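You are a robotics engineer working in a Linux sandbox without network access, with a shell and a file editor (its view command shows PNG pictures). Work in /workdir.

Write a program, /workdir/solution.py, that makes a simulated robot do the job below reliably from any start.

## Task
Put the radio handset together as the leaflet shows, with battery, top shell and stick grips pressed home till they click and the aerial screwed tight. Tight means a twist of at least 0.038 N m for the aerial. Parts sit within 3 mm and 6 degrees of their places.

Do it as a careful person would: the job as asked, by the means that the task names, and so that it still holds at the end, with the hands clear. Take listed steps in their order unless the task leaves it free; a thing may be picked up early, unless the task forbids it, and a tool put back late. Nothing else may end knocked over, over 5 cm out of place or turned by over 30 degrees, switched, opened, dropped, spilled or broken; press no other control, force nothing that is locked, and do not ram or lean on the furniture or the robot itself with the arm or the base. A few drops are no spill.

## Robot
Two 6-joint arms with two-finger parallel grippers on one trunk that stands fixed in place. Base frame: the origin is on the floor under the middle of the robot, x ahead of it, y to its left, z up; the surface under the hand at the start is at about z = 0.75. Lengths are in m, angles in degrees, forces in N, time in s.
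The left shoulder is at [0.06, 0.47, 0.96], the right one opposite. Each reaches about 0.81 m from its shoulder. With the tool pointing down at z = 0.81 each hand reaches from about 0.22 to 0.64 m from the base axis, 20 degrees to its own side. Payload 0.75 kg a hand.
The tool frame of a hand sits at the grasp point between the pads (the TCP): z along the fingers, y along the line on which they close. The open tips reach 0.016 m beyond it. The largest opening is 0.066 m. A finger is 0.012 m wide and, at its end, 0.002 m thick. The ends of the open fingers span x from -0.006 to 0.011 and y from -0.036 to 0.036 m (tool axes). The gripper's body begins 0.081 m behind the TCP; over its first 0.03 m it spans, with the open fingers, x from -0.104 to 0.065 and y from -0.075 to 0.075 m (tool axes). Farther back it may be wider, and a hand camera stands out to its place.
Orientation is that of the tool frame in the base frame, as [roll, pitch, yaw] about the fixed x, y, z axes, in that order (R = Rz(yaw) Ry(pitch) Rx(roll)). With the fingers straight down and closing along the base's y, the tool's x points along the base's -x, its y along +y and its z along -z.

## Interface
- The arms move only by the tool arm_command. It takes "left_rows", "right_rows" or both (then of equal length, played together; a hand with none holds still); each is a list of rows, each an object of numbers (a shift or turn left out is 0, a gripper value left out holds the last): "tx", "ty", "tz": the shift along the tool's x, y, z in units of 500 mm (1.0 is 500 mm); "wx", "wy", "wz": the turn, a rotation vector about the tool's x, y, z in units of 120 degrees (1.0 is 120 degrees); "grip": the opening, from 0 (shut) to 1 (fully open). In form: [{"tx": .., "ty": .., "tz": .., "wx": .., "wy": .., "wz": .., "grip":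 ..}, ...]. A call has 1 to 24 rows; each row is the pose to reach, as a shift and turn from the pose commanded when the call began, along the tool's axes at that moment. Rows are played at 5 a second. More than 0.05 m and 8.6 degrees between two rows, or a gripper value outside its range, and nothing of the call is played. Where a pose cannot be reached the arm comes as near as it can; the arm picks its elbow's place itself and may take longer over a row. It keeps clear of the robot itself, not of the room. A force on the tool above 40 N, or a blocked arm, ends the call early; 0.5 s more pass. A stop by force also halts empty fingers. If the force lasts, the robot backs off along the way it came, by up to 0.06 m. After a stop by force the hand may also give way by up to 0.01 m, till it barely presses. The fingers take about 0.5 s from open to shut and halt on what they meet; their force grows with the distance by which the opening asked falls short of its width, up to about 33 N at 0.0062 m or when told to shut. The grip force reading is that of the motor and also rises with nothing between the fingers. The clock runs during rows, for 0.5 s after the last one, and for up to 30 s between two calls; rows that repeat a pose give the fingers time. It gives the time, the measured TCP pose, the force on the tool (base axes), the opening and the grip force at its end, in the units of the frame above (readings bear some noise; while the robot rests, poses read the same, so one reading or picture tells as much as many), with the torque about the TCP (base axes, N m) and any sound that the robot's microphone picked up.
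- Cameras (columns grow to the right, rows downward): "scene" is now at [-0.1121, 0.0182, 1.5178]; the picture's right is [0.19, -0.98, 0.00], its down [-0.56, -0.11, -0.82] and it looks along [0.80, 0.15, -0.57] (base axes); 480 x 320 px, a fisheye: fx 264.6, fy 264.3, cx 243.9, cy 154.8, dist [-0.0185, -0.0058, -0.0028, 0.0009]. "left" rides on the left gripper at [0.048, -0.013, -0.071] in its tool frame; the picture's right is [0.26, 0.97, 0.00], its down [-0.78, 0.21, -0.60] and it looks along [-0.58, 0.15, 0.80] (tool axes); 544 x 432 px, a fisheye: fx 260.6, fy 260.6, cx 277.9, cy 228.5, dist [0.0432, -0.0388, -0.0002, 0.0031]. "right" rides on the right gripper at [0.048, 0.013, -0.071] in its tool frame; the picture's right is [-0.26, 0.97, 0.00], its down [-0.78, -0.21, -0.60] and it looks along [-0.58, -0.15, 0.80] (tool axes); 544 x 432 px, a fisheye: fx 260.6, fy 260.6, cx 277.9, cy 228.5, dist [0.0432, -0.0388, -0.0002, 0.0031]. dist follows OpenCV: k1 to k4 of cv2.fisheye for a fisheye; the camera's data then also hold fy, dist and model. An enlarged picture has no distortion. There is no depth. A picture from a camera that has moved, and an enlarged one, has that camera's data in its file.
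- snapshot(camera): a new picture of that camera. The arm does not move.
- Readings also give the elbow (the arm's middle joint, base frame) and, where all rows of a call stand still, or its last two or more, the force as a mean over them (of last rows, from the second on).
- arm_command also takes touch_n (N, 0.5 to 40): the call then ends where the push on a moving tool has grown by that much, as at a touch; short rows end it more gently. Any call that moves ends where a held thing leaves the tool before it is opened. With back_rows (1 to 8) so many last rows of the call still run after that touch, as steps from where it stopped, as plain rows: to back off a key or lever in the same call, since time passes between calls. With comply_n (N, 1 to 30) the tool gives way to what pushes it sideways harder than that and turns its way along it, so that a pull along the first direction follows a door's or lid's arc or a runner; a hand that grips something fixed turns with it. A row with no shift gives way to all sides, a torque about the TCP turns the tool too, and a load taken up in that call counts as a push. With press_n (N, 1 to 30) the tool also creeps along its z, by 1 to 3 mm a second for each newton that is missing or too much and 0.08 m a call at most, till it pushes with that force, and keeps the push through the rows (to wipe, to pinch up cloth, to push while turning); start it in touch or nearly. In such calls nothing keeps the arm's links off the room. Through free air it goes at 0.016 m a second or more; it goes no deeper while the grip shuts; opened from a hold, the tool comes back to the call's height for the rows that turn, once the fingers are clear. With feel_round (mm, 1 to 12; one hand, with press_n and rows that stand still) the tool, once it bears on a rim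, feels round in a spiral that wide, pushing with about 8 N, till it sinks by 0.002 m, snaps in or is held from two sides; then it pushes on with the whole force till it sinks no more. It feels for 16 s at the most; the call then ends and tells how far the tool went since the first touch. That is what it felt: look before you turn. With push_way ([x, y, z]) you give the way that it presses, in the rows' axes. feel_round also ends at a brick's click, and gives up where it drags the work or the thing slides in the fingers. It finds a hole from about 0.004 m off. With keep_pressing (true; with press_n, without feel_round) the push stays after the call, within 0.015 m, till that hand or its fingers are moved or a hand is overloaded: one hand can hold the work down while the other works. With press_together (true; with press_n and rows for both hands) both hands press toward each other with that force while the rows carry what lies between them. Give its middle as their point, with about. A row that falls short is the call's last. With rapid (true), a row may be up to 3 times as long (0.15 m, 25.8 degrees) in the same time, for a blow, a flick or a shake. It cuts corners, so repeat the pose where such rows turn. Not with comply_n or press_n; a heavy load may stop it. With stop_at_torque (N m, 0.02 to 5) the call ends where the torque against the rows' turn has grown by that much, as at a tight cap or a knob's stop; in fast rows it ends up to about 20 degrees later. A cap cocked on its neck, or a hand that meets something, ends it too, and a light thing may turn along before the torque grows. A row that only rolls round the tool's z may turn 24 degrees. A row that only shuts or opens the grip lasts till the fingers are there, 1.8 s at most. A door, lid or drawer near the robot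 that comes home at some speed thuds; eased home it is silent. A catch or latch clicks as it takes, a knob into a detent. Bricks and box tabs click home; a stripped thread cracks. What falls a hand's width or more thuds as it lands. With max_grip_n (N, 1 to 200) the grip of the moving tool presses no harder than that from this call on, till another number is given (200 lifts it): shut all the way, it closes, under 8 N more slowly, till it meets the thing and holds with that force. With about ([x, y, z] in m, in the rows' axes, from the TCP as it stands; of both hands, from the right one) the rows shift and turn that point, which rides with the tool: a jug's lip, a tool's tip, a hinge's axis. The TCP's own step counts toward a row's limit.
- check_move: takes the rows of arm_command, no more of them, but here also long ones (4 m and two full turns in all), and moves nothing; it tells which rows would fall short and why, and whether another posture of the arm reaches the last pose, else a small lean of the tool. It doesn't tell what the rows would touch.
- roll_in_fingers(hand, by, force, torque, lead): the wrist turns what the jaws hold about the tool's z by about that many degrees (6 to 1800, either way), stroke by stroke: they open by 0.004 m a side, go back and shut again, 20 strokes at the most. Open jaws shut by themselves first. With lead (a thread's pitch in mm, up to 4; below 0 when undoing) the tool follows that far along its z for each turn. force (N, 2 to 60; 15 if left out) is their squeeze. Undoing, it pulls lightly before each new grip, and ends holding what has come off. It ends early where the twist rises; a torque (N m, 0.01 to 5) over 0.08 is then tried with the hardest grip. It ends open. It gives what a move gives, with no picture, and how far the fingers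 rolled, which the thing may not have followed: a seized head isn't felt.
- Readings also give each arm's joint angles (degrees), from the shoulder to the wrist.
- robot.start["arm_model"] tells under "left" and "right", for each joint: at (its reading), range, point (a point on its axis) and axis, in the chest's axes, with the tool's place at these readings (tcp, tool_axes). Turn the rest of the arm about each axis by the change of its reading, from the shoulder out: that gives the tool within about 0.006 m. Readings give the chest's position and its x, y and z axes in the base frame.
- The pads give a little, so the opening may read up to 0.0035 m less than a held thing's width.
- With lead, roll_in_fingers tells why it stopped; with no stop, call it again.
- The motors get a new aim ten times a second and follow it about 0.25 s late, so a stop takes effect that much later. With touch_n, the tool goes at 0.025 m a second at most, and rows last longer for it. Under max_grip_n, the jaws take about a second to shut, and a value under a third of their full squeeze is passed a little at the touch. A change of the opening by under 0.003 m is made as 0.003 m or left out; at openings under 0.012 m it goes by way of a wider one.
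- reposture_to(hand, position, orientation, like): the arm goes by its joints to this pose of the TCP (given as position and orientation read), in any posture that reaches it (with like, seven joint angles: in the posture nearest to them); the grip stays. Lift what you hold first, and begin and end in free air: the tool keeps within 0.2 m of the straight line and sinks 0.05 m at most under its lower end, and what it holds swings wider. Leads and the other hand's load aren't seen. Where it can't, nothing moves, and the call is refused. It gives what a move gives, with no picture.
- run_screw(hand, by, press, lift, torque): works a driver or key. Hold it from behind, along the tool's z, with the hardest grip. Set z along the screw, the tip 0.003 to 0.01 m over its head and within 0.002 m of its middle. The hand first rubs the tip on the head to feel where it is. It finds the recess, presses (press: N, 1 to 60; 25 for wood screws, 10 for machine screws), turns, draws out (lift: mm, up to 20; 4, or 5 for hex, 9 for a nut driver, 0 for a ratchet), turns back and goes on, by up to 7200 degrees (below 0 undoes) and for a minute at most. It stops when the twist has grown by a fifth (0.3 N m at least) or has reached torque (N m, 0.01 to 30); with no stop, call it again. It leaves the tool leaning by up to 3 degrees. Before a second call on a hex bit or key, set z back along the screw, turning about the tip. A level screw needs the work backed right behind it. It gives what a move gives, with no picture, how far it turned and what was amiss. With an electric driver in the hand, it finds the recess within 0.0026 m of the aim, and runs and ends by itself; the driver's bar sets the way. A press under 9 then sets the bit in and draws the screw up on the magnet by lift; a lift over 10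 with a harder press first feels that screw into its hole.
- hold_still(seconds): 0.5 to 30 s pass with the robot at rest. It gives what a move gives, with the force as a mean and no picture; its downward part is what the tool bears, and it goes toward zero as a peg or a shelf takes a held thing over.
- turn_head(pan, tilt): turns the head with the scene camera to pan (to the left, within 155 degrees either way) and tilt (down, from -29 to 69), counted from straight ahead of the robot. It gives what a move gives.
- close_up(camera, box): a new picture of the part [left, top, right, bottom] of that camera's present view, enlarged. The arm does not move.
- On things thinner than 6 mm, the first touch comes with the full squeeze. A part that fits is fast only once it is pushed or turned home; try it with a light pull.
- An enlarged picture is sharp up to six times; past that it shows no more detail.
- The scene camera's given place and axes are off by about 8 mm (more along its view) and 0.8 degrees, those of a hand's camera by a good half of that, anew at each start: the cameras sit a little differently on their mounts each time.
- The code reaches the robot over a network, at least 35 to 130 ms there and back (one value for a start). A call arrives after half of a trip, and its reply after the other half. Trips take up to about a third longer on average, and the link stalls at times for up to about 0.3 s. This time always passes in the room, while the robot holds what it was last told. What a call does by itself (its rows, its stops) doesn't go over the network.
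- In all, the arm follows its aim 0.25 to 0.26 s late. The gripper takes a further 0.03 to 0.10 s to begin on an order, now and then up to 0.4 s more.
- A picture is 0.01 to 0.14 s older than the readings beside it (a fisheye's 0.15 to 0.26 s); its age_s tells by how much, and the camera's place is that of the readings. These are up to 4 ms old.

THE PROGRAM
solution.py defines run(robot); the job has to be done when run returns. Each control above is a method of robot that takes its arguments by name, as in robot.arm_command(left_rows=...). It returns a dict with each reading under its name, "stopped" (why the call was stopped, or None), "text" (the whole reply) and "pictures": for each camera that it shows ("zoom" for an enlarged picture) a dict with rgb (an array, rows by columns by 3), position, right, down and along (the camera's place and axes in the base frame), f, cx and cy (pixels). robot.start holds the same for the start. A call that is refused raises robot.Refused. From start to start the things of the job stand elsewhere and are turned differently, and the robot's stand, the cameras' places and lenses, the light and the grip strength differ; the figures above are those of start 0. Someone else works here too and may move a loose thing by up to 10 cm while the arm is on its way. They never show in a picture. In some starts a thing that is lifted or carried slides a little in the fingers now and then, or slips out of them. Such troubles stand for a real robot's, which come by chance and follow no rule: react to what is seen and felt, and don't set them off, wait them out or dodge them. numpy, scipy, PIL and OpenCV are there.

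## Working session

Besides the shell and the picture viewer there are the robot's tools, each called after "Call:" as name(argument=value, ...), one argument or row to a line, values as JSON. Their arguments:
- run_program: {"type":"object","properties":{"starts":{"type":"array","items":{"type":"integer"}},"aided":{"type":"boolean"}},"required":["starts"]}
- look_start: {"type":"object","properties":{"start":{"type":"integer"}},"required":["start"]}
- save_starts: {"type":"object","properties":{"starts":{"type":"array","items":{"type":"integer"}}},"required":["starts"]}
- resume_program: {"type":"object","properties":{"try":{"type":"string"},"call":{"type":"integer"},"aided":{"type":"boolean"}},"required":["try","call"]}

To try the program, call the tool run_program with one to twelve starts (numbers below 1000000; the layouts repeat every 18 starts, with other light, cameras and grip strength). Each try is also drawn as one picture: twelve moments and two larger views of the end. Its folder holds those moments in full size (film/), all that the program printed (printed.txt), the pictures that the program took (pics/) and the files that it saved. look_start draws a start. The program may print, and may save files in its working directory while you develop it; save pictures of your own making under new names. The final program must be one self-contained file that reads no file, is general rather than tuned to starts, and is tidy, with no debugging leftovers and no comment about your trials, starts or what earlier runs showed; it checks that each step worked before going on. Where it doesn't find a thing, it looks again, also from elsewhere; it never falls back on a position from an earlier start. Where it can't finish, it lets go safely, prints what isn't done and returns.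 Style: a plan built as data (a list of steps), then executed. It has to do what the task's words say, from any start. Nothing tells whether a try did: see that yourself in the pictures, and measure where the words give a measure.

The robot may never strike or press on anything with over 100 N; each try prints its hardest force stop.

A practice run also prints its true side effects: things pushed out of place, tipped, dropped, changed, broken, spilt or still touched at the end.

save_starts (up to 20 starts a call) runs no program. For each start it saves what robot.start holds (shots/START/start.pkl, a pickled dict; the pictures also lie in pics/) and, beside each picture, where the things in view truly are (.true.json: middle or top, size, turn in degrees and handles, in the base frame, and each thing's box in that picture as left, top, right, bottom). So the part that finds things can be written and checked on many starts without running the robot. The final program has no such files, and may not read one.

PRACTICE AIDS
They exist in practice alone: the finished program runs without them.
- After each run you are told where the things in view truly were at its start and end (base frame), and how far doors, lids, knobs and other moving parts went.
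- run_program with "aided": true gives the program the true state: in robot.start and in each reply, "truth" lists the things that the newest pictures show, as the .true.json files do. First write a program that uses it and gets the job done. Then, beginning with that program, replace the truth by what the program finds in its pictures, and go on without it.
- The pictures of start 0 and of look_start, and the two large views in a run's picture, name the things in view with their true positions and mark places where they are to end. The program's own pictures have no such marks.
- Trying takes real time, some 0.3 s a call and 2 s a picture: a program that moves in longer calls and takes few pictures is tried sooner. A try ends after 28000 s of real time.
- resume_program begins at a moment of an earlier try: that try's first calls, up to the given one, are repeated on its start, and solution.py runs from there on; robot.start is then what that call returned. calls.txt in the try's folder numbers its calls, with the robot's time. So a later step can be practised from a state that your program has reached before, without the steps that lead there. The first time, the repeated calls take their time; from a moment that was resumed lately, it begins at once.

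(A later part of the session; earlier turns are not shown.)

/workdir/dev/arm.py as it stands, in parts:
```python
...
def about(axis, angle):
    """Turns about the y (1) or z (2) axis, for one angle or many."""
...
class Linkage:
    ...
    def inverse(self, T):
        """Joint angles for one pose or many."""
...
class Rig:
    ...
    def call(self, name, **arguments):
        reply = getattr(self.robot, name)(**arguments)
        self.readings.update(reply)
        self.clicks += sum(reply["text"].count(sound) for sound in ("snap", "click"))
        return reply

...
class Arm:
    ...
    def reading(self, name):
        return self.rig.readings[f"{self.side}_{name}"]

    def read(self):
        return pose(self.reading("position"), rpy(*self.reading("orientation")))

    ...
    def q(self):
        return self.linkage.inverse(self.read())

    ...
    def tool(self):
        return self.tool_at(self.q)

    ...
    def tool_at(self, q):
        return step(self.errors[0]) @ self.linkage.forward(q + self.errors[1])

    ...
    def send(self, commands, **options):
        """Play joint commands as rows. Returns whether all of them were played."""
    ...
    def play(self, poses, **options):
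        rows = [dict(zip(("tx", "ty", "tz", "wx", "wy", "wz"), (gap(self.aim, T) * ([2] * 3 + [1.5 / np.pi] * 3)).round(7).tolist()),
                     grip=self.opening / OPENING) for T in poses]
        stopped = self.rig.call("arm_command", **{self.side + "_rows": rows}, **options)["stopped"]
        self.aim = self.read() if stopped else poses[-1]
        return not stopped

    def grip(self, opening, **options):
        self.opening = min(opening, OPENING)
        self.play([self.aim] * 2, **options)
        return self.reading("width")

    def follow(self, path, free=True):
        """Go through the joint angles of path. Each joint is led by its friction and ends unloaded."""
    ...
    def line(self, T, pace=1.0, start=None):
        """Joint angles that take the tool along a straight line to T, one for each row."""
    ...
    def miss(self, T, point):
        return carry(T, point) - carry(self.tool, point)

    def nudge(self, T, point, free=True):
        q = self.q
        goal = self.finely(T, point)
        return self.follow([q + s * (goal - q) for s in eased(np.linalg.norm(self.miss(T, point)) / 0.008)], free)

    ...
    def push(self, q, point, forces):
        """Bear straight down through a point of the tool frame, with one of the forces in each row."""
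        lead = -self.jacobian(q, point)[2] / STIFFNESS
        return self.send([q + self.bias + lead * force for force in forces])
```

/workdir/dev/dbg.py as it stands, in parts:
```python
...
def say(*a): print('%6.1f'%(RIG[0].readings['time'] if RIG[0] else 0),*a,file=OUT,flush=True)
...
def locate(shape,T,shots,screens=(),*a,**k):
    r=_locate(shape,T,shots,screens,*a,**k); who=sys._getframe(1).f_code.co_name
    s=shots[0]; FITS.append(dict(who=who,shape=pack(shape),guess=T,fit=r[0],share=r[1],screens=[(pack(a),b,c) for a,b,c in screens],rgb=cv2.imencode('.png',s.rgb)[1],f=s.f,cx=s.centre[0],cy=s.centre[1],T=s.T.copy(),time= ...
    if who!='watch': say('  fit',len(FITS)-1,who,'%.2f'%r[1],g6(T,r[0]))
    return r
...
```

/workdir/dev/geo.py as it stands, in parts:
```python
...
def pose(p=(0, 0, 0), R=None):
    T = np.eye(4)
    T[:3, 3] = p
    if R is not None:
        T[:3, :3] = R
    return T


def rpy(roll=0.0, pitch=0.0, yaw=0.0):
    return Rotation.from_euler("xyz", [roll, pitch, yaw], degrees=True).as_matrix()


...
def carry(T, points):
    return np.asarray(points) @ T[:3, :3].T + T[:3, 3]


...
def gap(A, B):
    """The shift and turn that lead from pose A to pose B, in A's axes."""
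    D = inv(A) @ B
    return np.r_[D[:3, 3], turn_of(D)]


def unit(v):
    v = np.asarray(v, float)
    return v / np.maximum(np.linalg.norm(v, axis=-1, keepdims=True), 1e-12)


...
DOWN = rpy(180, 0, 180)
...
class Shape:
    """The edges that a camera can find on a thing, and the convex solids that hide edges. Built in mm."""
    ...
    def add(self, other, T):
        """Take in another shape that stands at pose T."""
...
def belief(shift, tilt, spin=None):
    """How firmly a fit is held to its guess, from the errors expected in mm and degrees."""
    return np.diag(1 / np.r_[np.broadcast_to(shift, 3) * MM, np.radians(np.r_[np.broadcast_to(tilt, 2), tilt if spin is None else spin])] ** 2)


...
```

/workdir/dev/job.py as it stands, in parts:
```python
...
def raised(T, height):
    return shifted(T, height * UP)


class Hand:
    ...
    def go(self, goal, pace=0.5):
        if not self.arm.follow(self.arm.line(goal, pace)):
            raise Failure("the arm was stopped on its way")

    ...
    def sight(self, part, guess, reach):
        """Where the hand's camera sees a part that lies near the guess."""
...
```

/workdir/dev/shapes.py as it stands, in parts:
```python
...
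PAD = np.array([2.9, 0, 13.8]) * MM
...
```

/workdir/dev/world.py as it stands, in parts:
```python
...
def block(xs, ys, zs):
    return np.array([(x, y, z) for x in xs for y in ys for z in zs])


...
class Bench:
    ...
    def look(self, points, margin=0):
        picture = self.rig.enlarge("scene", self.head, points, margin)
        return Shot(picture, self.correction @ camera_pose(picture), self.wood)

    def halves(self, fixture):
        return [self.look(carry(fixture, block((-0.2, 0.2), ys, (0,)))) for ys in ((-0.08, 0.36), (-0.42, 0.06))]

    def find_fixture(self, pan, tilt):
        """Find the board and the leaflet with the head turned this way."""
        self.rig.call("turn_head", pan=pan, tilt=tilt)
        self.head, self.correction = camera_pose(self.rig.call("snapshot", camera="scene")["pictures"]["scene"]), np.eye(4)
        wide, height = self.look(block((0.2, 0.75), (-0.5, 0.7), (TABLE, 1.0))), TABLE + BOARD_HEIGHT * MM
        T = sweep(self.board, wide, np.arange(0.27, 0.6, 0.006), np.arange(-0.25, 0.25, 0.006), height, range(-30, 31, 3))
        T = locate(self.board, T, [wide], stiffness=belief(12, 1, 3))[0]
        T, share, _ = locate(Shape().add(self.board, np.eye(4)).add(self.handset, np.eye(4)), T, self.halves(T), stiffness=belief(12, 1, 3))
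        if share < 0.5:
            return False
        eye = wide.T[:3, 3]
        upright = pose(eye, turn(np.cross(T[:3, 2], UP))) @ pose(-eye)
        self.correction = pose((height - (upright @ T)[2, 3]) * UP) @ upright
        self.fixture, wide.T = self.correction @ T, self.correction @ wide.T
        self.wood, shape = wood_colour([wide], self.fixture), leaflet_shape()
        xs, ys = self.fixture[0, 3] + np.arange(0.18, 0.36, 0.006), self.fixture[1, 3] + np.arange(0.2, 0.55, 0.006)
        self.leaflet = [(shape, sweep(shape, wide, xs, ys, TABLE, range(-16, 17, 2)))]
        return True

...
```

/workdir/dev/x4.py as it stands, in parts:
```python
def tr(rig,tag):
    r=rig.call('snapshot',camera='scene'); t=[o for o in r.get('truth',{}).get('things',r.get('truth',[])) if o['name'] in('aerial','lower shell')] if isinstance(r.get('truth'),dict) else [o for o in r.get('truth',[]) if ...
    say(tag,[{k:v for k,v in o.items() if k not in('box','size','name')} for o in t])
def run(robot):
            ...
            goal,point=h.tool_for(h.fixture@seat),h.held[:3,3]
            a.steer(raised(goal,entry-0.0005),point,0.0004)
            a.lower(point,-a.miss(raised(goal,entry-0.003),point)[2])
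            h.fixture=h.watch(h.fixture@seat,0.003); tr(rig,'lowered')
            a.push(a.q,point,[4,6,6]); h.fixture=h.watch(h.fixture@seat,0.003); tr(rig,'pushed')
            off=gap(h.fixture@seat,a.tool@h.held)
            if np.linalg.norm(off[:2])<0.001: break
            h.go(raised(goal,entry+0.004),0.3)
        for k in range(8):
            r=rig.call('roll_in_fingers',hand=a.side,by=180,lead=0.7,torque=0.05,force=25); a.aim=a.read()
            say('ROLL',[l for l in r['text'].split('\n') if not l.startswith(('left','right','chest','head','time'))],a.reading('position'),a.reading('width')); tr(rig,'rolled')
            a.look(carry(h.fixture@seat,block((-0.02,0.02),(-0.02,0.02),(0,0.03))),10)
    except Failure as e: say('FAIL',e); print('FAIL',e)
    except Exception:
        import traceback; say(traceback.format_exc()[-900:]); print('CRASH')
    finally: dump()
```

View /workdir/m.png

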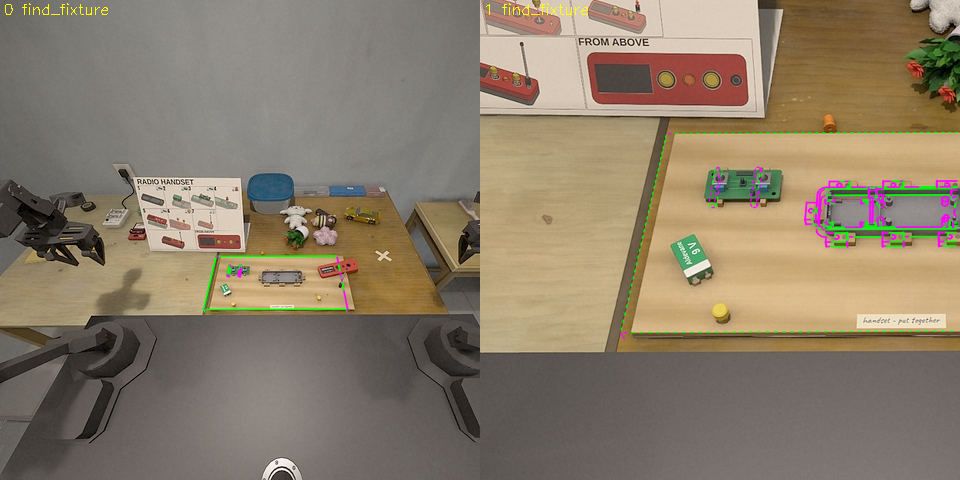

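```bash
cd /workdir/dev; python3 - <<'E'
w=open('world.py').read()
w=w.replace('''        T, share, _ = locate(Shape().add(self.board, np.eye(4)).add(self.handset, np.eye(4)), T, self.halves(T), stiffness=belief(12, 1, 3))
''','''        both = Shape().add(self.board, np.eye(4)).add(self.handset, np.eye(4))
        T, share, _ = locate(both, T, self.halves(T), reach=0.07, ranges=(0.97, 1, 1.03), stiffness=belief(20, 1, 3), keep=4)
''')
open('world.py','w').write(w)
E
python3 build.py geo.py shapes.py arm.py plan.py world.py job.py dbg.py x4.py
```

```text
(no output)
```

Call:
run_program(
  starts=[1],
  aided=true,
)

```text
start 1: the program ran to its end; ended at 361 s after 77 calls; force stops 0; side effects: none; picture: runs/023_start1/film.png
truly, at the start (base frame, m): circuit board middle [0.4, 0.17, 0.786], turned -90.0 degrees; lamp button middle [0.501, 0.084, 0.756], turned 88.0 degrees; block battery middle [0.305, 0.21, 0.773], turned 31.0 degrees; top shell middle [0.407, -0.226, 0.771], turned -75.0 degrees; stick grip middle [0.245, 0.173, 0.773], turned -68.0 degrees; stick grip middle [0.269, -0.134, 0.773], turned -164.0 degrees; aerial middle [0.325, -0.222, 0.822], turned -90.0 degrees; lower shell middle [0.365, 0.0, 0.781], turned -90.0 degrees; handset job board middle [0.355, 0.0, 0.761], turned -90.0 degrees; radio handset leaflet middle [0.612, 0.369, 0.883], turned -91.0 degrees; artificial plant middle [0.583, -0.066, 0.781], turned -129.0 degrees; plush flower middle [0.592, -0.199, 0.768]; striped plush pig middle [0.684, -0.201, 0.776]; plush puppy middle [0.74, -0.069, 0.768]
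truly, at the end (base frame, m): circuit board middle [0.4, 0.17, 0.786], turned -90.0 degrees; lamp button middle [0.501, 0.084, 0.756], turned 88.0 degrees; block battery middle [0.305, 0.21, 0.773], turned 31.0 degrees; top shell middle [0.407, -0.226, 0.771], turned -75.0 degrees; stick grip middle [0.245, 0.173, 0.773], turned -68.0 degrees; stick grip middle [0.269, -0.134, 0.773], turned -164.0 degrees; aerial middle [0.365, -0.069, 0.853], turned 153.0 degrees; lower shell middle [0.365, 0.0, 0.781], turned -90.0 degrees; handset job board middle [0.355, 0.0, 0.761], turned -90.0 degrees; artificial plant middle [0.583, -0.066, 0.781], turned -129.0 degrees; plush flower middle [0.592, -0.199, 0.768]; striped plush pig middle [0.684, -0.201, 0.776]; plush puppy middle [0.74, -0.069, 0.768]; remote control middle [0.741, -0.221, 0.761], turned -136.0 degrees; radio handset leaflet middle [0.612, 0.369, 0.883], turned -91.0 degrees
truly, parts that move: drive stick turns from 0 (shut) to 25 (open) degrees: -0 at the start, -0 to -0 on the way, -0 at the end
```

```bash
cd /workdir; grep -v "      J" runs/023_start1/log.txt | cut -c1-420
```

```text
   9.2   fit 0 find_fixture 0.77 [-6.8 -0.  14.6  0.1 -0.6  0.2]
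   9.2   fit 1 find_fixture 0.68 [ -5.  -23.6   6.2  -0.3   0.3  -0.1]
   9.2  find battery (array([-60.2, 210.2,   0.4]), array([ -0. ,   0. , 121.3]))
   9.2  find circuit board (array([ 35.8, 170.6,   7. ]), array([ 0. , -0. ,  0.1]))
   9.2  find lamp button (array([126.8,  82.7,  -5.9]), array([ 96.5,   0. , 102.7]))
   9.2  find top shell (array([  41.8, -226.3,    0.5]), array([ 0. , -0. , 14.7]))
   9.2  find first stick grip (array([ -96. , -134.2,    0.2]), array([-0., -0., -0.]))
   9.2  find second stick grip (array([-120. ,  173.3,    0.2]), array([ 0., -0.,  0.]))
   9.2  find aerial (array([ -40. , -222.6,    0.2]), array([-0., -0., -0.]))
   9.2 move right True 0.005780498985681204 lean 1.4787793334710982e-06 4.517745487845102e-06
  33.0   fit 2 find_fingers 0.97 [-0.3  3.4  6.1  0.1  0.  -0.4]
  33.0   fit 3 calibrate 0.67 [ 0.3  2.8 -0.8  1.  -0.1  1.5]
  39.7   fit 4 calibrate 0.71 [ 0.5 -1.2  0.4  0.1 -0.2  0.1]
  48.8   fit 5 calibrate 0.71 [-0.3 -0.2  0.2  0.3  0.5 -0. ]
  55.7   fit 6 calibrate 0.59 [ 0.6 -0.  -0.2 -0.2 -0.4 -0.1]
  55.7 start [{'centre': [0.325, -0.222, 0.822], 'yaw': -90.0, 'tilt': 0, 'foot_top_z': [0.764, 0.881]}, {'centre': [0.365, 0.0, 0.781], 'yaw': -90.0, 'tilt': 0, 'foot_top_z': [0.764, 0.799]}]
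  61.1   fit 7 sight 0.80 [-0.9  0.9 -0.6  0.2 -0.  -0. ]
  63.5   fit 8 sight 0.78 [-0.2 -0.3  1.6  0.2 -0.1  0. ]
  66.5   fit 9 sight 0.82 [-0.1 -1.2  0.1  0.1 -0.1  3.7]
  69.9   grip 0.0 -> 2.6  32.3 N
  76.4   fit 10 0.71 0.74 part vs seat [ 1.1 -2.9 24.6 -0.9 -0.  14.8] in hand [ 1.1 -0.4 48.1]
  79.2   fit 12 0.74 0.73 part vs seat [ 0.   0.6 14.4 -0.2  0.5 14.8] in hand [ 1.  -0.5 48.1]
  81.9   fit 14 0.72 0.72 part vs seat [ 0.1  1.2 11.4 -0.3  0.3 14.7] in hand [ 0.9 -0.5 48.1]
  91.9     lower 7.6 short 2.0
  91.9   fit 16 0.67 0.71 part vs seat [ 0.2 -0.1  6.6 -1.4  1.1 14.9] in hand [ 0.9 -0.6 48.1]
  91.9 lowered [{'centre': [0.364, -0.069, 0.856], 'yaw': -81.0, 'tilt': 1, 'foot_top_z': [0.797, 0.915]}, {'centre': [0.365, 0.0, 0.782], 'yaw': -90.0, 'tilt': 0, 'foot_top_z': [0.764, 0.799]}]
  94.3     push 6 True [ 0.1 -0.1 -0.4] F [3.  2.8 2.9]
  94.3   fit 18 0.63 0.70 part vs seat [ 0.1 -0.4  6.3 -1.6  1.2 14.9] in hand [ 1.1 -0.6 48.2]
  94.3 pushed [{'centre': [0.364, -0.069, 0.855], 'yaw': -82.0, 'tilt': 1, 'foot_top_z': [0.797, 0.914]}, {'centre': [0.365, 0.0, 0.781], 'yaw': -90.0, 'tilt': 0, 'foot_top_z': [0.764, 0.799]}]
 108.8   TEXT roll_in_fingers fingers rolled: 49.0 / stopped: the twist at the wrist rose to the torque asked for
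 108.8 ROLL ['fingers rolled: 49.0', 'strokes: 2', 'stopped: the twist at the wrist rose to the torque asked for'] [0.3626, -0.0663, 0.8452] 0.009
 108.8 rolled [{'centre': [0.365, -0.069, 0.853], 'yaw': -132.0, 'tilt': 0, 'foot_top_z': [0.795, 0.912]}, {'centre': [0.365, 0.0, 0.781], 'yaw': -90.0, 'tilt': 0, 'foot_top_z': [0.764, 0.799]}]
 122.4   TEXT roll_in_fingers fingers rolled: 26.0 / stopped: the twist at the wrist rose to the torque asked for
 122.4 ROLL ['fingers rolled: 26.0', 'strokes: 2', 'stopped: the twist at the wrist rose to the torque asked for'] [0.3635, -0.0663, 0.8453] 0.009
 122.4 rolled [{'centre': [0.365, -0.069, 0.853], 'yaw': -159.0, 'tilt': 0, 'foot_top_z': [0.795, 0.912]}, {'centre': [0.365, 0.0, 0.781], 'yaw': -90.0, 'tilt': 0, 'foot_top_z': [0.764, 0.799]}]
 145.1   TEXT roll_in_fingers fingers rolled: 2.0 / stopped: the arm has no room for the strokes
 145.1 ROLL ['fingers rolled: 2.0', 'strokes: 3', 'stopped: the arm has no room for the strokes'] [0.3623, -0.0673, 0.8455] 0.0026
 145.1 rolled [{'centre': [0.365, -0.069, 0.853], 'yaw': -162.0, 'tilt': 0, 'foot_top_z': [0.795, 0.912]}, {'centre': [0.365, 0.0, 0.782], 'yaw': -90.0, 'tilt': 0, 'foot_top_z': [0.764, 0.799]}]
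 180.8   TEXT roll_in_fingers fingers rolled: 2.0 / stopped: the arm has no room for the strokes
 180.8 ROLL ['fingers rolled: 2.0', 'strokes: 3', 'stopped: the arm has no room for the strokes'] [0.3641, -0.0683, 0.845] 0.0029
 180.8 rolled [{'centre': [0.368, -0.069, 0.855], 'yaw': -164.0, 'tilt': 2, 'foot_top_z': [0.796, 0.914]}, {'centre': [0.366, 0.0, 0.783], 'yaw': -90.0, 'tilt': 2, 'foot_top_z': [0.764, 0.801]}]
 211.7   TEXT roll_in_fingers fingers rolled: 3.0 / stopped: the arm has no room for the strokes
 211.7 ROLL ['fingers rolled: 3.0', 'strokes: 3', 'stopped: the arm has no room for the strokes'] [0.3635, -0.0685, 0.844] 0.0026
 211.7 rolled [{'centre': [0.366, -0.069, 0.854], 'yaw': -165.0, 'tilt': 0, 'foot_top_z': [0.795, 0.912]}, {'centre': [0.365, 0.0, 0.782], 'yaw': -90.0, 'tilt': 0, 'foot_top_z': [0.764, 0.8]}]
 240.5   TEXT roll_in_fingers fingers rolled: 2.0 / stopped: the arm has no room for the strokes
 240.5 ROLL ['fingers rolled: 2.0', 'strokes: 3', 'stopped: the arm has no room for the strokes'] [0.3634, -0.0667, 0.8438] 0.0026
 240.5 rolled [{'centre': [0.366, -0.07, 0.854], 'yaw': -167.0, 'tilt': 0, 'foot_top_z': [0.795, 0.912]}, {'centre': [0.365, 0.0, 0.782], 'yaw': -90.0, 'tilt': 0, 'foot_top_z': [0.764, 0.799]}]
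 287.2   TEXT roll_in_fingers fingers rolled: 2.0 / stopped: the arm has no room for the strokes
 287.2 ROLL ['fingers rolled: 2.0', 'strokes: 3', 'stopped: the arm has no room for the strokes'] [0.3651, -0.0674, 0.8446] 0.0026
 287.2 rolled [{'centre': [0.367, -0.071, 0.854], 'yaw': -167.0, 'tilt': 1, 'foot_top_z': [0.796, 0.913]}, {'centre': [0.366, -0.001, 0.783], 'yaw': -90.0, 'tilt': 1, 'foot_top_z': [0.764, 0.803]}]
 360.9   TEXT roll_in_fingers fingers rolled: 41.0 / stopped: the twist at the wrist rose to the torque asked for
 360.9 ROLL ['fingers rolled: 41.0', 'strokes: 3', 'stopped: the twist at the wrist rose to the torque asked for'] [0.3663, -0.0654, 0.8366] 0.0659
 360.9 rolled [{'centre': [0.365, -0.069, 0.853], 'yaw': 153.0, 'tilt': 0, 'foot_top_z': [0.795, 0.912]}, {'centre': [0.365, 0.0, 0.781], 'yaw': -90.0, 'tilt': 0, 'foot_top_z': [0.764, 0.799]}]
```

```bash
cd /workdir/dev; python3 - <<'E'
x=open('x4.py').read()
a=x.index("        for k in range(8):"); b=x.index("    except Failure")
x=x[:a]+'''        def twist():
            r=rig.call('hold_still',seconds=1); return np.array(a.reading('ft_torque'))[2]
        def spin(deg):
            A=a.aim; n=int(abs(deg)/8)+1
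            for f in range(0,n,24): a.play([A@pose(R=about(2,math.radians(deg)*(k+1)/n)) for k in range(f,min(f+24,n))])
        a.send([a.q+a.bias]*2)
        say('q',np.degrees(a.q),robot.start['arm_model'][a.side]['range'])
        a.grip(0.014); spin(-80-np.degrees(a.q[5]))
        for k in range(18):
            w=a.grip(0); spin(160); t=[twist() for _ in range(3)]; lag=gap(a.read(),a.aim)[5]*1e3
            tr(rig,'stroke %d w %.1f tq %s lag %.1f pos %s'%(k,w*1e3,t,lag,a.reading('position')))
            a.grip(0.014); spin(10); t=[twist() for _ in range(2)]; spin(-170); say('    free',t)
            if k%3==0: a.look(carry(h.fixture@seat,block((-0.02,0.02),(-0.02,0.02),(0,0.03))),10)
'''+x[b:]
x=x.replace("say(tag,[{k:v for k,v in o.items() if k not in('box','size','name')} for o in t])","say(tag,[(o['centre'],o['yaw'],o['tilt'],o['foot_top_z']) for o in t])")
open('x4.py','w').write(x)
E
python3 build.py geo.py shapes.py arm.py plan.py world.py job.py dbg.py x4.py
```

```text
(no output)
```

Call:
run_program(
  starts=[1],
  aided=true,
)

```text
start 1: the program ran to its end; ended at 483 s after 273 calls; force stops 0; side effects: none; picture: runs/024_start1/film.png
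truly, at the start (base frame, m): circuit board middle [0.4, 0.17, 0.786], turned -90.0 degrees; lamp button middle [0.501, 0.084, 0.756], turned 88.0 degrees; block battery middle [0.305, 0.21, 0.773], turned 31.0 degrees; top shell middle [0.407, -0.226, 0.771], turned -75.0 degrees; stick grip middle [0.245, 0.173, 0.773], turned -68.0 degrees; stick grip middle [0.269, -0.134, 0.773], turned -164.0 degrees; aerial middle [0.325, -0.222, 0.822], turned -90.0 degrees; lower shell middle [0.365, 0.0, 0.781], turned -90.0 degrees; handset job board middle [0.355, 0.0, 0.761], turned -90.0 degrees; radio handset leaflet middle [0.612, 0.369, 0.883], turned -91.0 degrees; artificial plant middle [0.583, -0.066, 0.781], turned -129.0 degrees; plush flower middle [0.592, -0.199, 0.768]; striped plush pig middle [0.684, -0.201, 0.776]; plush puppy middle [0.74, -0.069, 0.768]
truly, at the end (base frame, m): circuit board middle [0.4, 0.17, 0.786], turned -90.0 degrees; lamp button middle [0.501, 0.084, 0.756], turned 88.0 degrees; block battery middle [0.305, 0.21, 0.773], turned 31.0 degrees; top shell middle [0.407, -0.226, 0.771], turned -75.0 degrees; stick grip middle [0.245, 0.173, 0.773], turned -68.0 degrees; stick grip middle [0.269, -0.134, 0.773], turned -164.0 degrees; aerial middle [0.365, -0.069, 0.851], turned -56.0 degrees; lower shell middle [0.365, 0.0, 0.781], turned -90.0 degrees; handset job board middle [0.355, 0.0, 0.761], turned -90.0 degrees; artificial plant middle [0.583, -0.066, 0.781], turned -129.0 degrees; plush flower middle [0.592, -0.199, 0.768]; plush puppy middle [0.74, -0.069, 0.768]; remote control middle [0.741, -0.221, 0.761], turned -136.0 degrees; radio handset leaflet middle [0.612, 0.369, 0.883], turned -91.0 degrees
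truly, parts that move: drive stick turns from 0 (shut) to 25 (open) degrees: -0 at the start, -0 to -0 on the way, -0 at the end; front wheels turns from 0 (shut) to 360 (open) degrees: 0 at the start, 0 to 0 on the way, 0 at the end
```

```bash
cd /workdir; grep -v "      J" runs/024_start1/log.txt | grep -v "  grip" | tail -48 | cut -c1-260
```

```text
  87.0 lowered [([0.365, -0.066, 0.857], -70.0, 1, [0.799, 0.916]), ([0.365, 0.0, 0.781], -90.0, 0, [0.764, 0.799])]
  89.1     push 6 True [ 0.1  0.2 -0.2] F [3.7 3.7 5.8]
  89.1   fit 18 0.68 0.69 part vs seat [ 1.   3.1  7.9 -0.6  0.8 14.9] in hand [ 1.2 -0.4 46.9]
  89.1 pushed [([0.365, -0.066, 0.857], -70.0, 0, [0.799, 0.916]), ([0.365, 0.0, 0.781], -90.0, 0, [0.764, 0.799])]
  91.8   fit 20 0.69 0.71 part vs seat [ 1.3  1.9  8.2 -0.7  0.7 15. ] in hand [ 1.3 -0.4 46.9]
 101.5     lower 4.6 short 1.0
 101.5   fit 22 0.64 0.69 part vs seat [ 0.6  0.4  5.4 -1.1  0.9 15.1] in hand [ 1.2 -0.4 46.9]
 101.5 lowered [([0.365, -0.068, 0.854], -70.0, 1, [0.796, 0.913]), ([0.365, 0.0, 0.781], -90.0, 0, [0.764, 0.799])]
 103.8     push 6 True [ 0.   0.1 -0.2] F [ 0.2 -1.8  1.9]
 103.8   fit 24 0.63 0.71 part vs seat [ 0.5  0.2  5.2 -0.8  0.9 15. ] in hand [ 1.3 -0.4 46.9]
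 103.8 pushed [([0.365, -0.069, 0.854], -69.0, 0, [0.796, 0.913]), ([0.365, 0.0, 0.782], -90.0, 0, [0.764, 0.8])]
 105.7 q [52.9 36.8 77.2  0.7 64.6 -8.8] [[-175.0, 175.0], [-104.0, 70.0], [0.0, 0.0], [2.0, 178.0], [-175.0, 175.0], [-105.0, 126.0], [-175.0, 175.0]]
 119.8 stroke 0 w 2.6 tq [np.float64(0.07), np.float64(0.12), np.float64(0.04)] lag 0.4 pos [0.3645, -0.0658, 0.8433] [([0.365, -0.068, 0.855], 132.0, 1, [0.796, 0.913]), ([0.365, 0.001, 0.782], -90.0, 1, [0.764, 0.801])]
 129.8     free [np.float64(0.08), np.float64(0.09)]
 140.2 stroke 1 w 2.6 tq [np.float64(0.07), np.float64(0.09), np.float64(0.11)] lag 3.9 pos [0.3639, -0.0652, 0.8434] [([0.366, -0.068, 0.853], -28.0, 0, [0.795, 0.912]), ([0.365, 0.0, 0.782], -90.0, 0, [0.764, 0.8])]
 150.5     free [np.float64(0.13), np.float64(0.11)]
 160.8 stroke 2 w 2.6 tq [np.float64(0.06), np.float64(0.11), np.float64(0.06)] lag 3.9 pos [0.3636, -0.0653, 0.8439] [([0.365, -0.068, 0.854], 170.0, 0, [0.795, 0.912]), ([0.365, 0.0, 0.782], -90.0, 0, [0.764, 0.8])]
 171.0     free [np.float64(0.1), np.float64(0.12)]
 181.3 stroke 3 w 2.6 tq [np.float64(0.09), np.float64(0.13), np.float64(0.14)] lag 2.2 pos [0.3641, -0.0656, 0.8437] [([0.366, -0.068, 0.853], 11.0, 0, [0.795, 0.912]), ([0.365, 0.0, 0.782], -90.0, 0, [0.764, 0.8])]
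 191.5     free [np.float64(0.18), np.float64(0.11)]
 202.2 stroke 4 w 2.6 tq [np.float64(0.11), np.float64(0.08), np.float64(0.06)] lag 2.1 pos [0.3641, -0.0656, 0.8442] [([0.365, -0.068, 0.853], -148.0, 0, [0.794, 0.911]), ([0.365, 0.0, 0.782], -90.0, 0, [0.764, 0.8])]
 212.4     free [np.float64(0.15), np.float64(0.12)]
 222.9 stroke 5 w 2.6 tq [np.float64(0.08), np.float64(0.1), np.float64(0.13)] lag 3.9 pos [0.3643, -0.0655, 0.8444] [([0.366, -0.068, 0.852], 53.0, 0, [0.794, 0.911]), ([0.365, 0.0, 0.782], -90.0, 0, [0.764, 0.8])]
 233.1     free [np.float64(0.11), np.float64(0.15)]
 243.6 stroke 6 w 2.9 tq [np.float64(0.07), np.float64(0.09), np.float64(0.11)] lag 0.4 pos [0.3638, -0.0656, 0.8449] [([0.366, -0.068, 0.852], -107.0, 0, [0.793, 0.91]), ([0.365, 0.0, 0.782], -90.0, 0, [0.764, 0.8])]
 253.8     free [np.float64(0.14), np.float64(0.17)]
 264.4 stroke 7 w 2.9 tq [np.float64(0.14), np.float64(0.12), np.float64(0.14)] lag 0.5 pos [0.3647, -0.0663, 0.8438] [([0.365, -0.068, 0.851], 93.0, 0, [0.793, 0.91]), ([0.365, 0.0, 0.782], -90.0, 0, [0.764, 0.8])]
 274.6     free [np.float64(0.04), np.float64(0.09)]
 285.1 stroke 8 w 2.6 tq [np.float64(0.15), np.float64(0.11), np.float64(0.11)] lag 3.9 pos [0.3635, -0.0653, 0.8446] [([0.366, -0.068, 0.852], -55.0, 1, [0.793, 0.91]), ([0.365, 0.0, 0.782], -90.0, 1, [0.764, 0.8])]
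 295.4     free [np.float64(0.07), np.float64(0.05)]
 305.9 stroke 9 w 2.6 tq [np.float64(0.17), np.float64(0.13), np.float64(0.19)] lag 7.4 pos [0.3643, -0.0659, 0.845] [([0.365, -0.068, 0.851], -56.0, 0, [0.793, 0.91]), ([0.365, 0.0, 0.782], -90.0, 0, [0.764, 0.8])]
 316.1     free [np.float64(0.11), np.float64(0.09)]
 326.7 stroke 10 w 2.9 tq [np.float64(0.13), np.float64(0.14), np.float64(0.18)] lag 7.4 pos [0.3641, -0.0656, 0.8436] [([0.366, -0.069, 0.851], -56.0, 1, [0.793, 0.91]), ([0.365, 0.0, 0.782], -90.0, 1, [0.764, 0.8])]
 337.4     free [np.float64(0.05), np.float64(0.09)]
 347.9 stroke 11 w 2.6 tq [np.float64(0.15), np.float64(0.08), np.float64(0.13)] lag 2.1 pos [0.3636, -0.0658, 0.844] [([0.365, -0.069, 0.851], -56.0, 0, [0.793, 0.91]), ([0.365, 0.0, 0.782], -90.0, 0, [0.764, 0.799])]
 358.1     free [np.float64(0.14), np.float64(0.1)]
 368.6 stroke 12 w 2.6 tq [np.float64(0.16), np.float64(0.16), np.float64(0.17)] lag 5.7 pos [0.3644, -0.0662, 0.8441] [([0.365, -0.068, 0.851], -56.0, 0, [0.793, 0.91]), ([0.365, 0.0, 0.782], -90.0, 0, [0.764, 0.8])]
 378.8     free [np.float64(0.16), np.float64(0.13)]
 389.6 stroke 13 w 2.9 tq [np.float64(0.1), np.float64(0.13), np.float64(0.13)] lag -1.3 pos [0.3649, -0.0659, 0.8441] [([0.365, -0.068, 0.851], -56.0, 0, [0.793, 0.91]), ([0.365, 0.0, 0.782], -90.0, 0, [0.764, 0.8])]
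 399.8     free [np.float64(0.06), np.float64(0.06)]
 410.3 stroke 14 w 2.6 tq [np.float64(0.14), np.float64(0.11), np.float64(0.11)] lag 2.1 pos [0.3642, -0.0657, 0.8451] [([0.366, -0.068, 0.851], -56.0, 0, [0.793, 0.91]), ([0.365, 0.0, 0.782], -90.0, 0, [0.764, 0.8])]
 420.6     free [np.float64(0.06), np.float64(0.07)]
 431.1 stroke 15 w 2.6 tq [np.float64(0.15), np.float64(0.13), np.float64(0.14)] lag 2.2 pos [0.3649, -0.0662, 0.8446] [([0.365, -0.068, 0.851], -56.0, 0, [0.793, 0.91]), ([0.365, 0.0, 0.782], -90.0, 0, [0.764, 0.799])]
 441.3     free [np.float64(0.17), np.float64(0.12)]
 451.9 stroke 16 w 2.6 tq [np.float64(0.11), np.float64(0.1), np.float64(0.07)] lag 2.2 pos [0.3643, -0.0657, 0.8446] [([0.366, -0.069, 0.851], -56.0, 0, [0.792, 0.909]), ([0.365, 0.0, 0.782], -90.0, 0, [0.764, 0.799])]
 462.2     free [np.float64(0.16), np.float64(0.17)]
 472.7 stroke 17 w 2.6 tq [np.float64(0.09), np.float64(0.12), np.float64(0.1)] lag 3.9 pos [0.3636, -0.0658, 0.8447] [([0.365, -0.068, 0.851], -56.0, 0, [0.793, 0.91]), ([0.365, 0.0, 0.782], -90.0, 0, [0.764, 0.799])]
 483.0     free [np.float64(0.07), np.float64(0.07)]
```

```bash
cd /workdir/dev; python3 - <<'E'
x=open('x4.py').read()
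a=x.index("        def twist():"); b=x.index("    except Failure")
x=x[:a]+'''        def to(deg,stepdeg=8,**o):
            base=a.aim; q6=np.degrees(a.linkage.inverse(base)[5]); d=deg-q6; n=min(int(abs(d)/stepdeg)+1,24)
            ok=a.play([base@pose(R=about(2,math.radians(d)*(k+1)/n)) for k in range(n)],**o)
            if not ok: a.aim=base@pose(R=about(2,a.q[5]-math.radians(q6)))
            return 'ok' if ok else 'S%.0f'%(np.degrees(a.q[5]))
        def yaw():
            r=rig.call('snapshot',camera='scene'); T=r['truth']; T=T['things'] if isinstance(T,dict) else T
            return [(o['yaw'],o['foot_top_z'][0]) for o in T if o['name']=='aerial']
        a.send([a.q+a.bias]*2)
        a.grip(0.014); to(-80,20)
        for k in range(10):
            a.grip(0,max_grip_n=10); out=[]
            for th in (0.02,0.03,0.045,0.06,0.09):
                out.append((th,to(80,stop_at_torque=th)))
                if out[-1][1]=='ok': break
            say('stroke',k,out,yaw(),a.reading('grip_force')); a.grip(0.014); to(-80,20)
        for F in (10,20,200):
            a.grip(0,max_grip_n=F); out=[]
            for th in (0.02,0.03,0.04,0.05,0.06,0.08,0.1,0.13):
                out.append((th,to(np.degrees(a.q[5])+18,3,stop_at_torque=th)))
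            say('stroke force',F,out,yaw(),a.reading('grip_force')); a.grip(0.014); to(-80,20)
        out=[]
        for th in (0.02,0.02,0.03,0.03,0.04,0.05): out.append((th,to(np.degrees(a.q[5])+18,3,stop_at_torque=th)))
        say('stroke open',out); to(0,20)
        h.part=None; h.go(raised(a.tool,0.012),0.3); a.grip(0); q=a.q
        for f in (10,15,20,25,30,35,40,45):
            if not a.push(q,PAD,[f]*3) or (a.tool_at(q)[2,3]-a.tool[2,3])>0.008: break
        a.send([a.q+a.bias]*2); a.grip(0.016)
        A=h.fixture@pose((0,-0.069,0.0285)); seen=h.sight(part,A,0.005)
        T=pose(seen[:3,3]+[0,0,0.1125+0.0138],a.tool[:3,:3]); h.go(T,0.3); a.nudge(T,PAD); a.nudge(T,PAD); to(-80,20)
        for F in (15,200,200):
            a.grip(0,max_grip_n=F); out=[]
            for th in (0.03,0.05,0.07,0.09,0.11,0.14,0.18,0.25):
                out.append((th,to(np.degrees(a.q[5])+18,3,stop_at_torque=th)))
            say('stroke bead',F,out,yaw(),a.reading('width')); a.grip(0.016); to(-80,20)
'''+x[b:]
open('x4.py','w').write(x)
E
python3 build.py geo.py shapes.py arm.py plan.py world.py job.py dbg.py x4.py
```

```text
(no output)
```

Call:
run_program(
  starts=[1],
  aided=true,
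)

```text
start 1: the program ran to its end; ended at 415 s after 203 calls; force stops 0; side effects: none; picture: runs/025_start1/film.png
truly, at the start (base frame, m): circuit board middle [0.4, 0.17, 0.786], turned -90.0 degrees; lamp button middle [0.501, 0.084, 0.756], turned 88.0 degrees; block battery middle [0.305, 0.21, 0.773], turned 31.0 degrees; top shell middle [0.407, -0.226, 0.771], turned -75.0 degrees; stick grip middle [0.245, 0.173, 0.773], turned -68.0 degrees; stick grip middle [0.269, -0.134, 0.773], turned -164.0 degrees; aerial middle [0.325, -0.222, 0.822], turned -90.0 degrees; lower shell middle [0.365, 0.0, 0.781], turned -90.0 degrees; handset job board middle [0.355, 0.0, 0.761], turned -90.0 degrees; radio handset leaflet middle [0.612, 0.369, 0.883], turned -91.0 degrees; artificial plant middle [0.583, -0.066, 0.781], turned -129.0 degrees; plush flower middle [0.592, -0.199, 0.768]; striped plush pig middle [0.684, -0.201, 0.776]; plush puppy middle [0.74, -0.069, 0.768]
truly, at the end (base frame, m): circuit board middle [0.4, 0.17, 0.786], turned -90.0 degrees; lamp button middle [0.501, 0.084, 0.756], turned 88.0 degrees; block battery middle [0.305, 0.21, 0.773], turned 31.0 degrees; top shell middle [0.407, -0.226, 0.771], turned -75.0 degrees; stick grip middle [0.245, 0.173, 0.773], turned -68.0 degrees; stick grip middle [0.269, -0.134, 0.773], turned -164.0 degrees; aerial middle [0.365, -0.069, 0.851], turned -81.0 degrees; lower shell middle [0.365, 0.0, 0.781], turned -90.0 degrees; handset job board middle [0.355, 0.0, 0.761], turned -90.0 degrees; artificial plant middle [0.583, -0.066, 0.781], turned -129.0 degrees; plush flower middle [0.592, -0.199, 0.768]; striped plush pig middle [0.684, -0.201, 0.776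]; plush puppy middle [0.74, -0.069, 0.768]; remote control middle [0.741, -0.221, 0.761], turned -136.0 degrees; radio handset leaflet middle [0.612, 0.369, 0.883], turned -91.0 degrees
truly, parts that move: drive stick turns from 0 (shut) to 25 (open) degrees: -0 at the start, -0 to -0 on the way, -0 at the end
solution.py:1433: RuntimeWarning: invalid value encountered in arccos
  h=hands[move.arm]; a=h.arm; say('move',a.side,move.last,move.cost,'lean',np.degrees(np.arccos(-move.pick[2,2])),np.degrees(np.arccos(-move.place[2,2])))
```

```bash
cd /workdir; grep -v "      J" runs/025_start1/log.txt | grep -v "  grip" | grep -v "TEXT.*torque" | tail -36 | cut -c1-260;  grep "TEXT" runs/025_start1/log.txt | cut -c8-200 | sort | uniq -c | sort -rn | head -5
```

```text
  73.2     n [ 0.4 -0.3 -0.8]
  81.0   fit 10 0.71 0.74 part vs seat [ 1.8  0.8 25.  -0.8 -0.  14.8] in hand [ 0.2 -0.2 48.9]
  83.9   fit 12 0.72 0.71 part vs seat [-0.   0.  13.6 -0.4  0.7 14.8] in hand [-0.  -0.3 48.9]
  86.7   fit 14 0.65 0.68 part vs seat [-0.5 -1.1 10.9 -0.3  0.5 14.6] in hand [-0.1 -0.3 48.9]
  96.8     lower 7.4 short 1.8
  96.8   fit 16 0.63 0.67 part vs seat [ 0.1 -0.2  6.4 -1.2  1.2 14.9] in hand [ 0.4 -0.3 48.9]
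  96.8 lowered [([0.364, -0.07, 0.856], -81.0, 0, [0.797, 0.914]), ([0.365, 0.0, 0.781], -90.0, 0, [0.764, 0.799])]
  99.2     push 6 True [ 0.   0.  -0.8] F [1.6 1.5 2.3]
  99.2   fit 18 0.63 0.67 part vs seat [ 0.3 -0.1  5.5 -1.1  1.1 14.9] in hand [ 0.3 -0.2 48.9]
  99.2 pushed [([0.364, -0.07, 0.855], -81.0, 0, [0.796, 0.913]), ([0.365, 0.0, 0.782], -90.0, 0, [0.764, 0.799])]
 113.5 stroke 0 [(0.02, 'ok')] [(140.0, 0.795)] 10.7
 128.8 stroke 1 [(0.02, 'ok')] [(-10.0, 0.795)] 9.6
 143.0 stroke 2 [(0.02, 'ok')] [(-154.0, 0.794)] 11.3
 157.6 stroke 3 [(0.02, 'ok')] [(57.0, 0.794)] 10.5
 172.7 stroke 4 [(0.02, 'ok')] [(-82.0, 0.794)] 10.7
 188.3 stroke 5 [(0.02, 'ok')] [(127.0, 0.794)] 10.1
 203.2 stroke 6 [(0.02, 'ok')] [(-32.0, 0.793)] 15.3
 217.9 stroke 7 [(0.02, 'ok')] [(177.0, 0.793)] 11.1
 232.4 stroke 8 [(0.02, 'ok')] [(32.0, 0.793)] 11.7
 247.3 stroke 9 [(0.02, 'ok')] [(-55.0, 0.792)] 10.1
 270.6 stroke force 10 [(0.02, 'ok'), (0.03, 'ok'), (0.04, 'ok'), (0.05, 'ok'), (0.06, 'ok'), (0.08, 'ok'), (0.1, 'ok'), (0.13, 'ok')] [(-55.0, 0.792)] 10.1
 292.6 stroke force 20 [(0.02, 'ok'), (0.03, 'ok'), (0.04, 'ok'), (0.05, 'ok'), (0.06, 'ok'), (0.08, 'ok'), (0.1, 'ok'), (0.13, 'ok')] [(-60.0, 0.792)] 20.5
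 314.7 stroke force 200 [(0.02, 'ok'), (0.03, 'ok'), (0.04, 'ok'), (0.05, 'ok'), (0.06, 'ok'), (0.08, 'ok'), (0.1, 'ok'), (0.13, 'ok')] [(-66.0, 0.792)] 33.4
 332.5 stroke open [(0.02, 'ok'), (0.02, 'ok'), (0.03, 'ok'), (0.03, 'ok'), (0.04, 'ok'), (0.05, 'ok')]
 337.5     push 10 True [ 0.1  0.1 -0.3] F [0.8 2.1 5.9]
 338.7     push 15 True [ 0.1  0.  -0.4] F [ 6.2  7.7 11.2]
 339.8     push 20 True [ 0.  -0.2 -0.5] F [ 4.7  3.8 14.5]
 341.0     push 25 True [-0.2 -0.3 -0.6] F [ 6.3  9.  19.4]
 342.1     push 30 True [-1.2 -2.5 -5.7] F [-2.6 -2.6 18.7]
 343.3     push 35 True [ -2.3  -3.6 -10.2] F [ 2.8  3.8 22.7]
 345.4   fit 20 sight 0.73 [  0.7   0.8   1.2  -0.1   0.2 -12.9]
 350.0     n [-0.7 -0.4 -0.2]
 351.6     n [ 0.3  0.5 -0.1]
 370.8 stroke bead 15 [(0.03, 'ok'), (0.05, 'ok'), (0.07, 'ok'), (0.09, 'ok'), (0.11, 'ok'), (0.14, 'ok'), (0.18, 'ok'), (0.25, 'ok')] [(-67.0, 0.793)] 0.0058
 391.6 stroke bead 200 [(0.03, 'ok'), (0.05, 'ok'), (0.07, 'ok'), (0.09, 'ok'), (0.11, 'ok'), (0.14, 'ok'), (0.18, 'ok'), (0.25, 'ok')] [(-81.0, 0.793)] 0.0051
 411.5 stroke bead 200 [(0.03, 'ok'), (0.05, 'ok'), (0.07, 'ok'), (0.09, 'ok'), (0.11, 'ok'), (0.14, 'ok'), (0.18, 'ok'), (0.25, 'ok')] [(-81.0, 0.793)] 0.0051
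```

```bash
cd /workdir/dev; python3 - <<'E'
x=open('x4.py').read()
a=x.index("        a.send([a.q+a.bias]*2)\n        a.grip(0.014)"); b=x.index("    except Failure")
x=x[:a]+'''        a.send([a.q+a.bias]*2); a.grip(0.02); h.part=None
        A=h.fixture@pose((0,-0.069,0.0325)); BEAD=np.array([0,0,0.1125]); AX=np.array([0,0,0.0138])
        def align():
            global A2
            R=a.tool[:3,:3]; T=pose(carry(A,BEAD)+[0,0,0.0138],R); h.go(raised(T,0.012),0.3)
            seen=h.sight(part,A,0.005); T=pose(carry(seen,BEAD)+[0,0,0.0138],R); h.go(T,0.3)
            for _ in range(3):
                if np.linalg.norm(a.miss(T,PAD))>0.0008: a.nudge(T,PAD)
            return seen
        to(0,20); A=align(); to(-90,20)
        for k in range(10):
            w=a.grip(0); to(90); say('stroke',k,w,yaw()); a.grip(0.018)
            if k in(4,9): to(0,20); A=align()
            to(-90,20)
        def tw(): 
            out=[]
            for _ in range(4): rig.call('hold_still',seconds=0.5); out.append(a.reading('ft_torque')[2])
            return np.mean(out)
        G=[];O=[]
        for k in range(10):
            s=-90+k*15; to(s,20); a.grip(0); to(s+25,4); G.append(tw()); a.grip(0.018); to(s,20); to(s+25,4); O.append(tw())
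        say('stroke twist',(np.array(G)*100).round(1),(np.array(O)*100).round(1),np.mean(G)-np.mean(O),np.std(np.subtract(G,O)),yaw())
        to(0,20); h.go(raised(a.tool,0.02),0.3)
        foot=A[:3,3]; away=unit((foot-a.linkage.shoulder)*(1,1,0)); hd=math.degrees(math.atan2(away[1],away[0]))
        def tool(spin,lean=32): return pose(foot+[0,0,0.014],rpy(yaw=hd+spin)@rpy(0,-lean)@rpy(yaw=180)@DOWN)@pose(-PAD)
        a.opening=0.028; a.follow(a.line(raised(tool(35),0.12),0.5)); say('tool',a.tool.round(2),np.degrees(a.q))
        h.go(raised(tool(35),0.03),0.3); foot=h.sight(part,A,0.006)[:3,3]
        for F in (20,200):
            h.go(tool(35),0.3); a.nudge(tool(35),PAD); w=a.grip(0,max_grip_n=F)
            for s in (20,5,-10,-25): a.follow(a.line(tool(s),0.3),False); say('stroke base',F,s,w,yaw())
            a.grip(0.028)
            for s in (-10,5,20): h.go(tool(s),0.4)
'''+x[b:]
open('x4.py','w').write(x)
E
python3 build.py geo.py shapes.py arm.py plan.py world.py job.py dbg.py x4.py
```

```text
(no output)
```

Call:
run_program(
  starts=[1],
  aided=true,
)

```text
start 1: the program ran to its end; ended at 407 s after 270 calls; force stops 0; side effects: none; picture: runs/026_start1/film.png
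truly, at the start (base frame, m): circuit board middle [0.4, 0.17, 0.786], turned -90.0 degrees; lamp button middle [0.501, 0.084, 0.756], turned 88.0 degrees; block battery middle [0.305, 0.21, 0.773], turned 31.0 degrees; top shell middle [0.407, -0.226, 0.771], turned -75.0 degrees; stick grip middle [0.245, 0.173, 0.773], turned -68.0 degrees; stick grip middle [0.269, -0.134, 0.773], turned -164.0 degrees; aerial middle [0.325, -0.222, 0.822], turned -90.0 degrees; lower shell middle [0.365, 0.0, 0.781], turned -90.0 degrees; handset job board middle [0.355, 0.0, 0.761], turned -90.0 degrees; radio handset leaflet middle [0.612, 0.369, 0.883], turned -91.0 degrees; artificial plant middle [0.583, -0.066, 0.781], turned -129.0 degrees; plush flower middle [0.592, -0.199, 0.768]; striped plush pig middle [0.684, -0.201, 0.776]; plush puppy middle [0.74, -0.069, 0.768]
truly, at the end (base frame, m): circuit board middle [0.4, 0.17, 0.786], turned -90.0 degrees; lamp button middle [0.501, 0.084, 0.756], turned 88.0 degrees; block battery middle [0.305, 0.21, 0.773], turned 31.0 degrees; top shell middle [0.407, -0.226, 0.771], turned -76.0 degrees; stick grip middle [0.245, 0.173, 0.773], turned -68.0 degrees; stick grip middle [0.269, -0.134, 0.773], turned -164.0 degrees; aerial middle [0.365, -0.069, 0.851], turned -64.0 degrees; lower shell middle [0.365, 0.0, 0.781], turned -90.0 degrees; handset job board middle [0.355, 0.0, 0.761], turned -90.0 degrees; artificial plant middle [0.583, -0.066, 0.781], turned -129.0 degrees; plush flower middle [0.592, -0.199, 0.768]; striped plush pig middle [0.684, -0.201, 0.776]; plush puppy middle [0.74, -0.069, 0.768]; remote control middle [0.741, -0.221, 0.761], turned -136.0 degrees; radio handset leaflet middle [0.612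, 0.369, 0.883], turned -91.0 degrees
truly, parts that move: drive stick turns from 0 (shut) to 25 (open) degrees: -0 at the start, -0 to -0 on the way, -0 at the end
FAIL the aerial is not where it was
```

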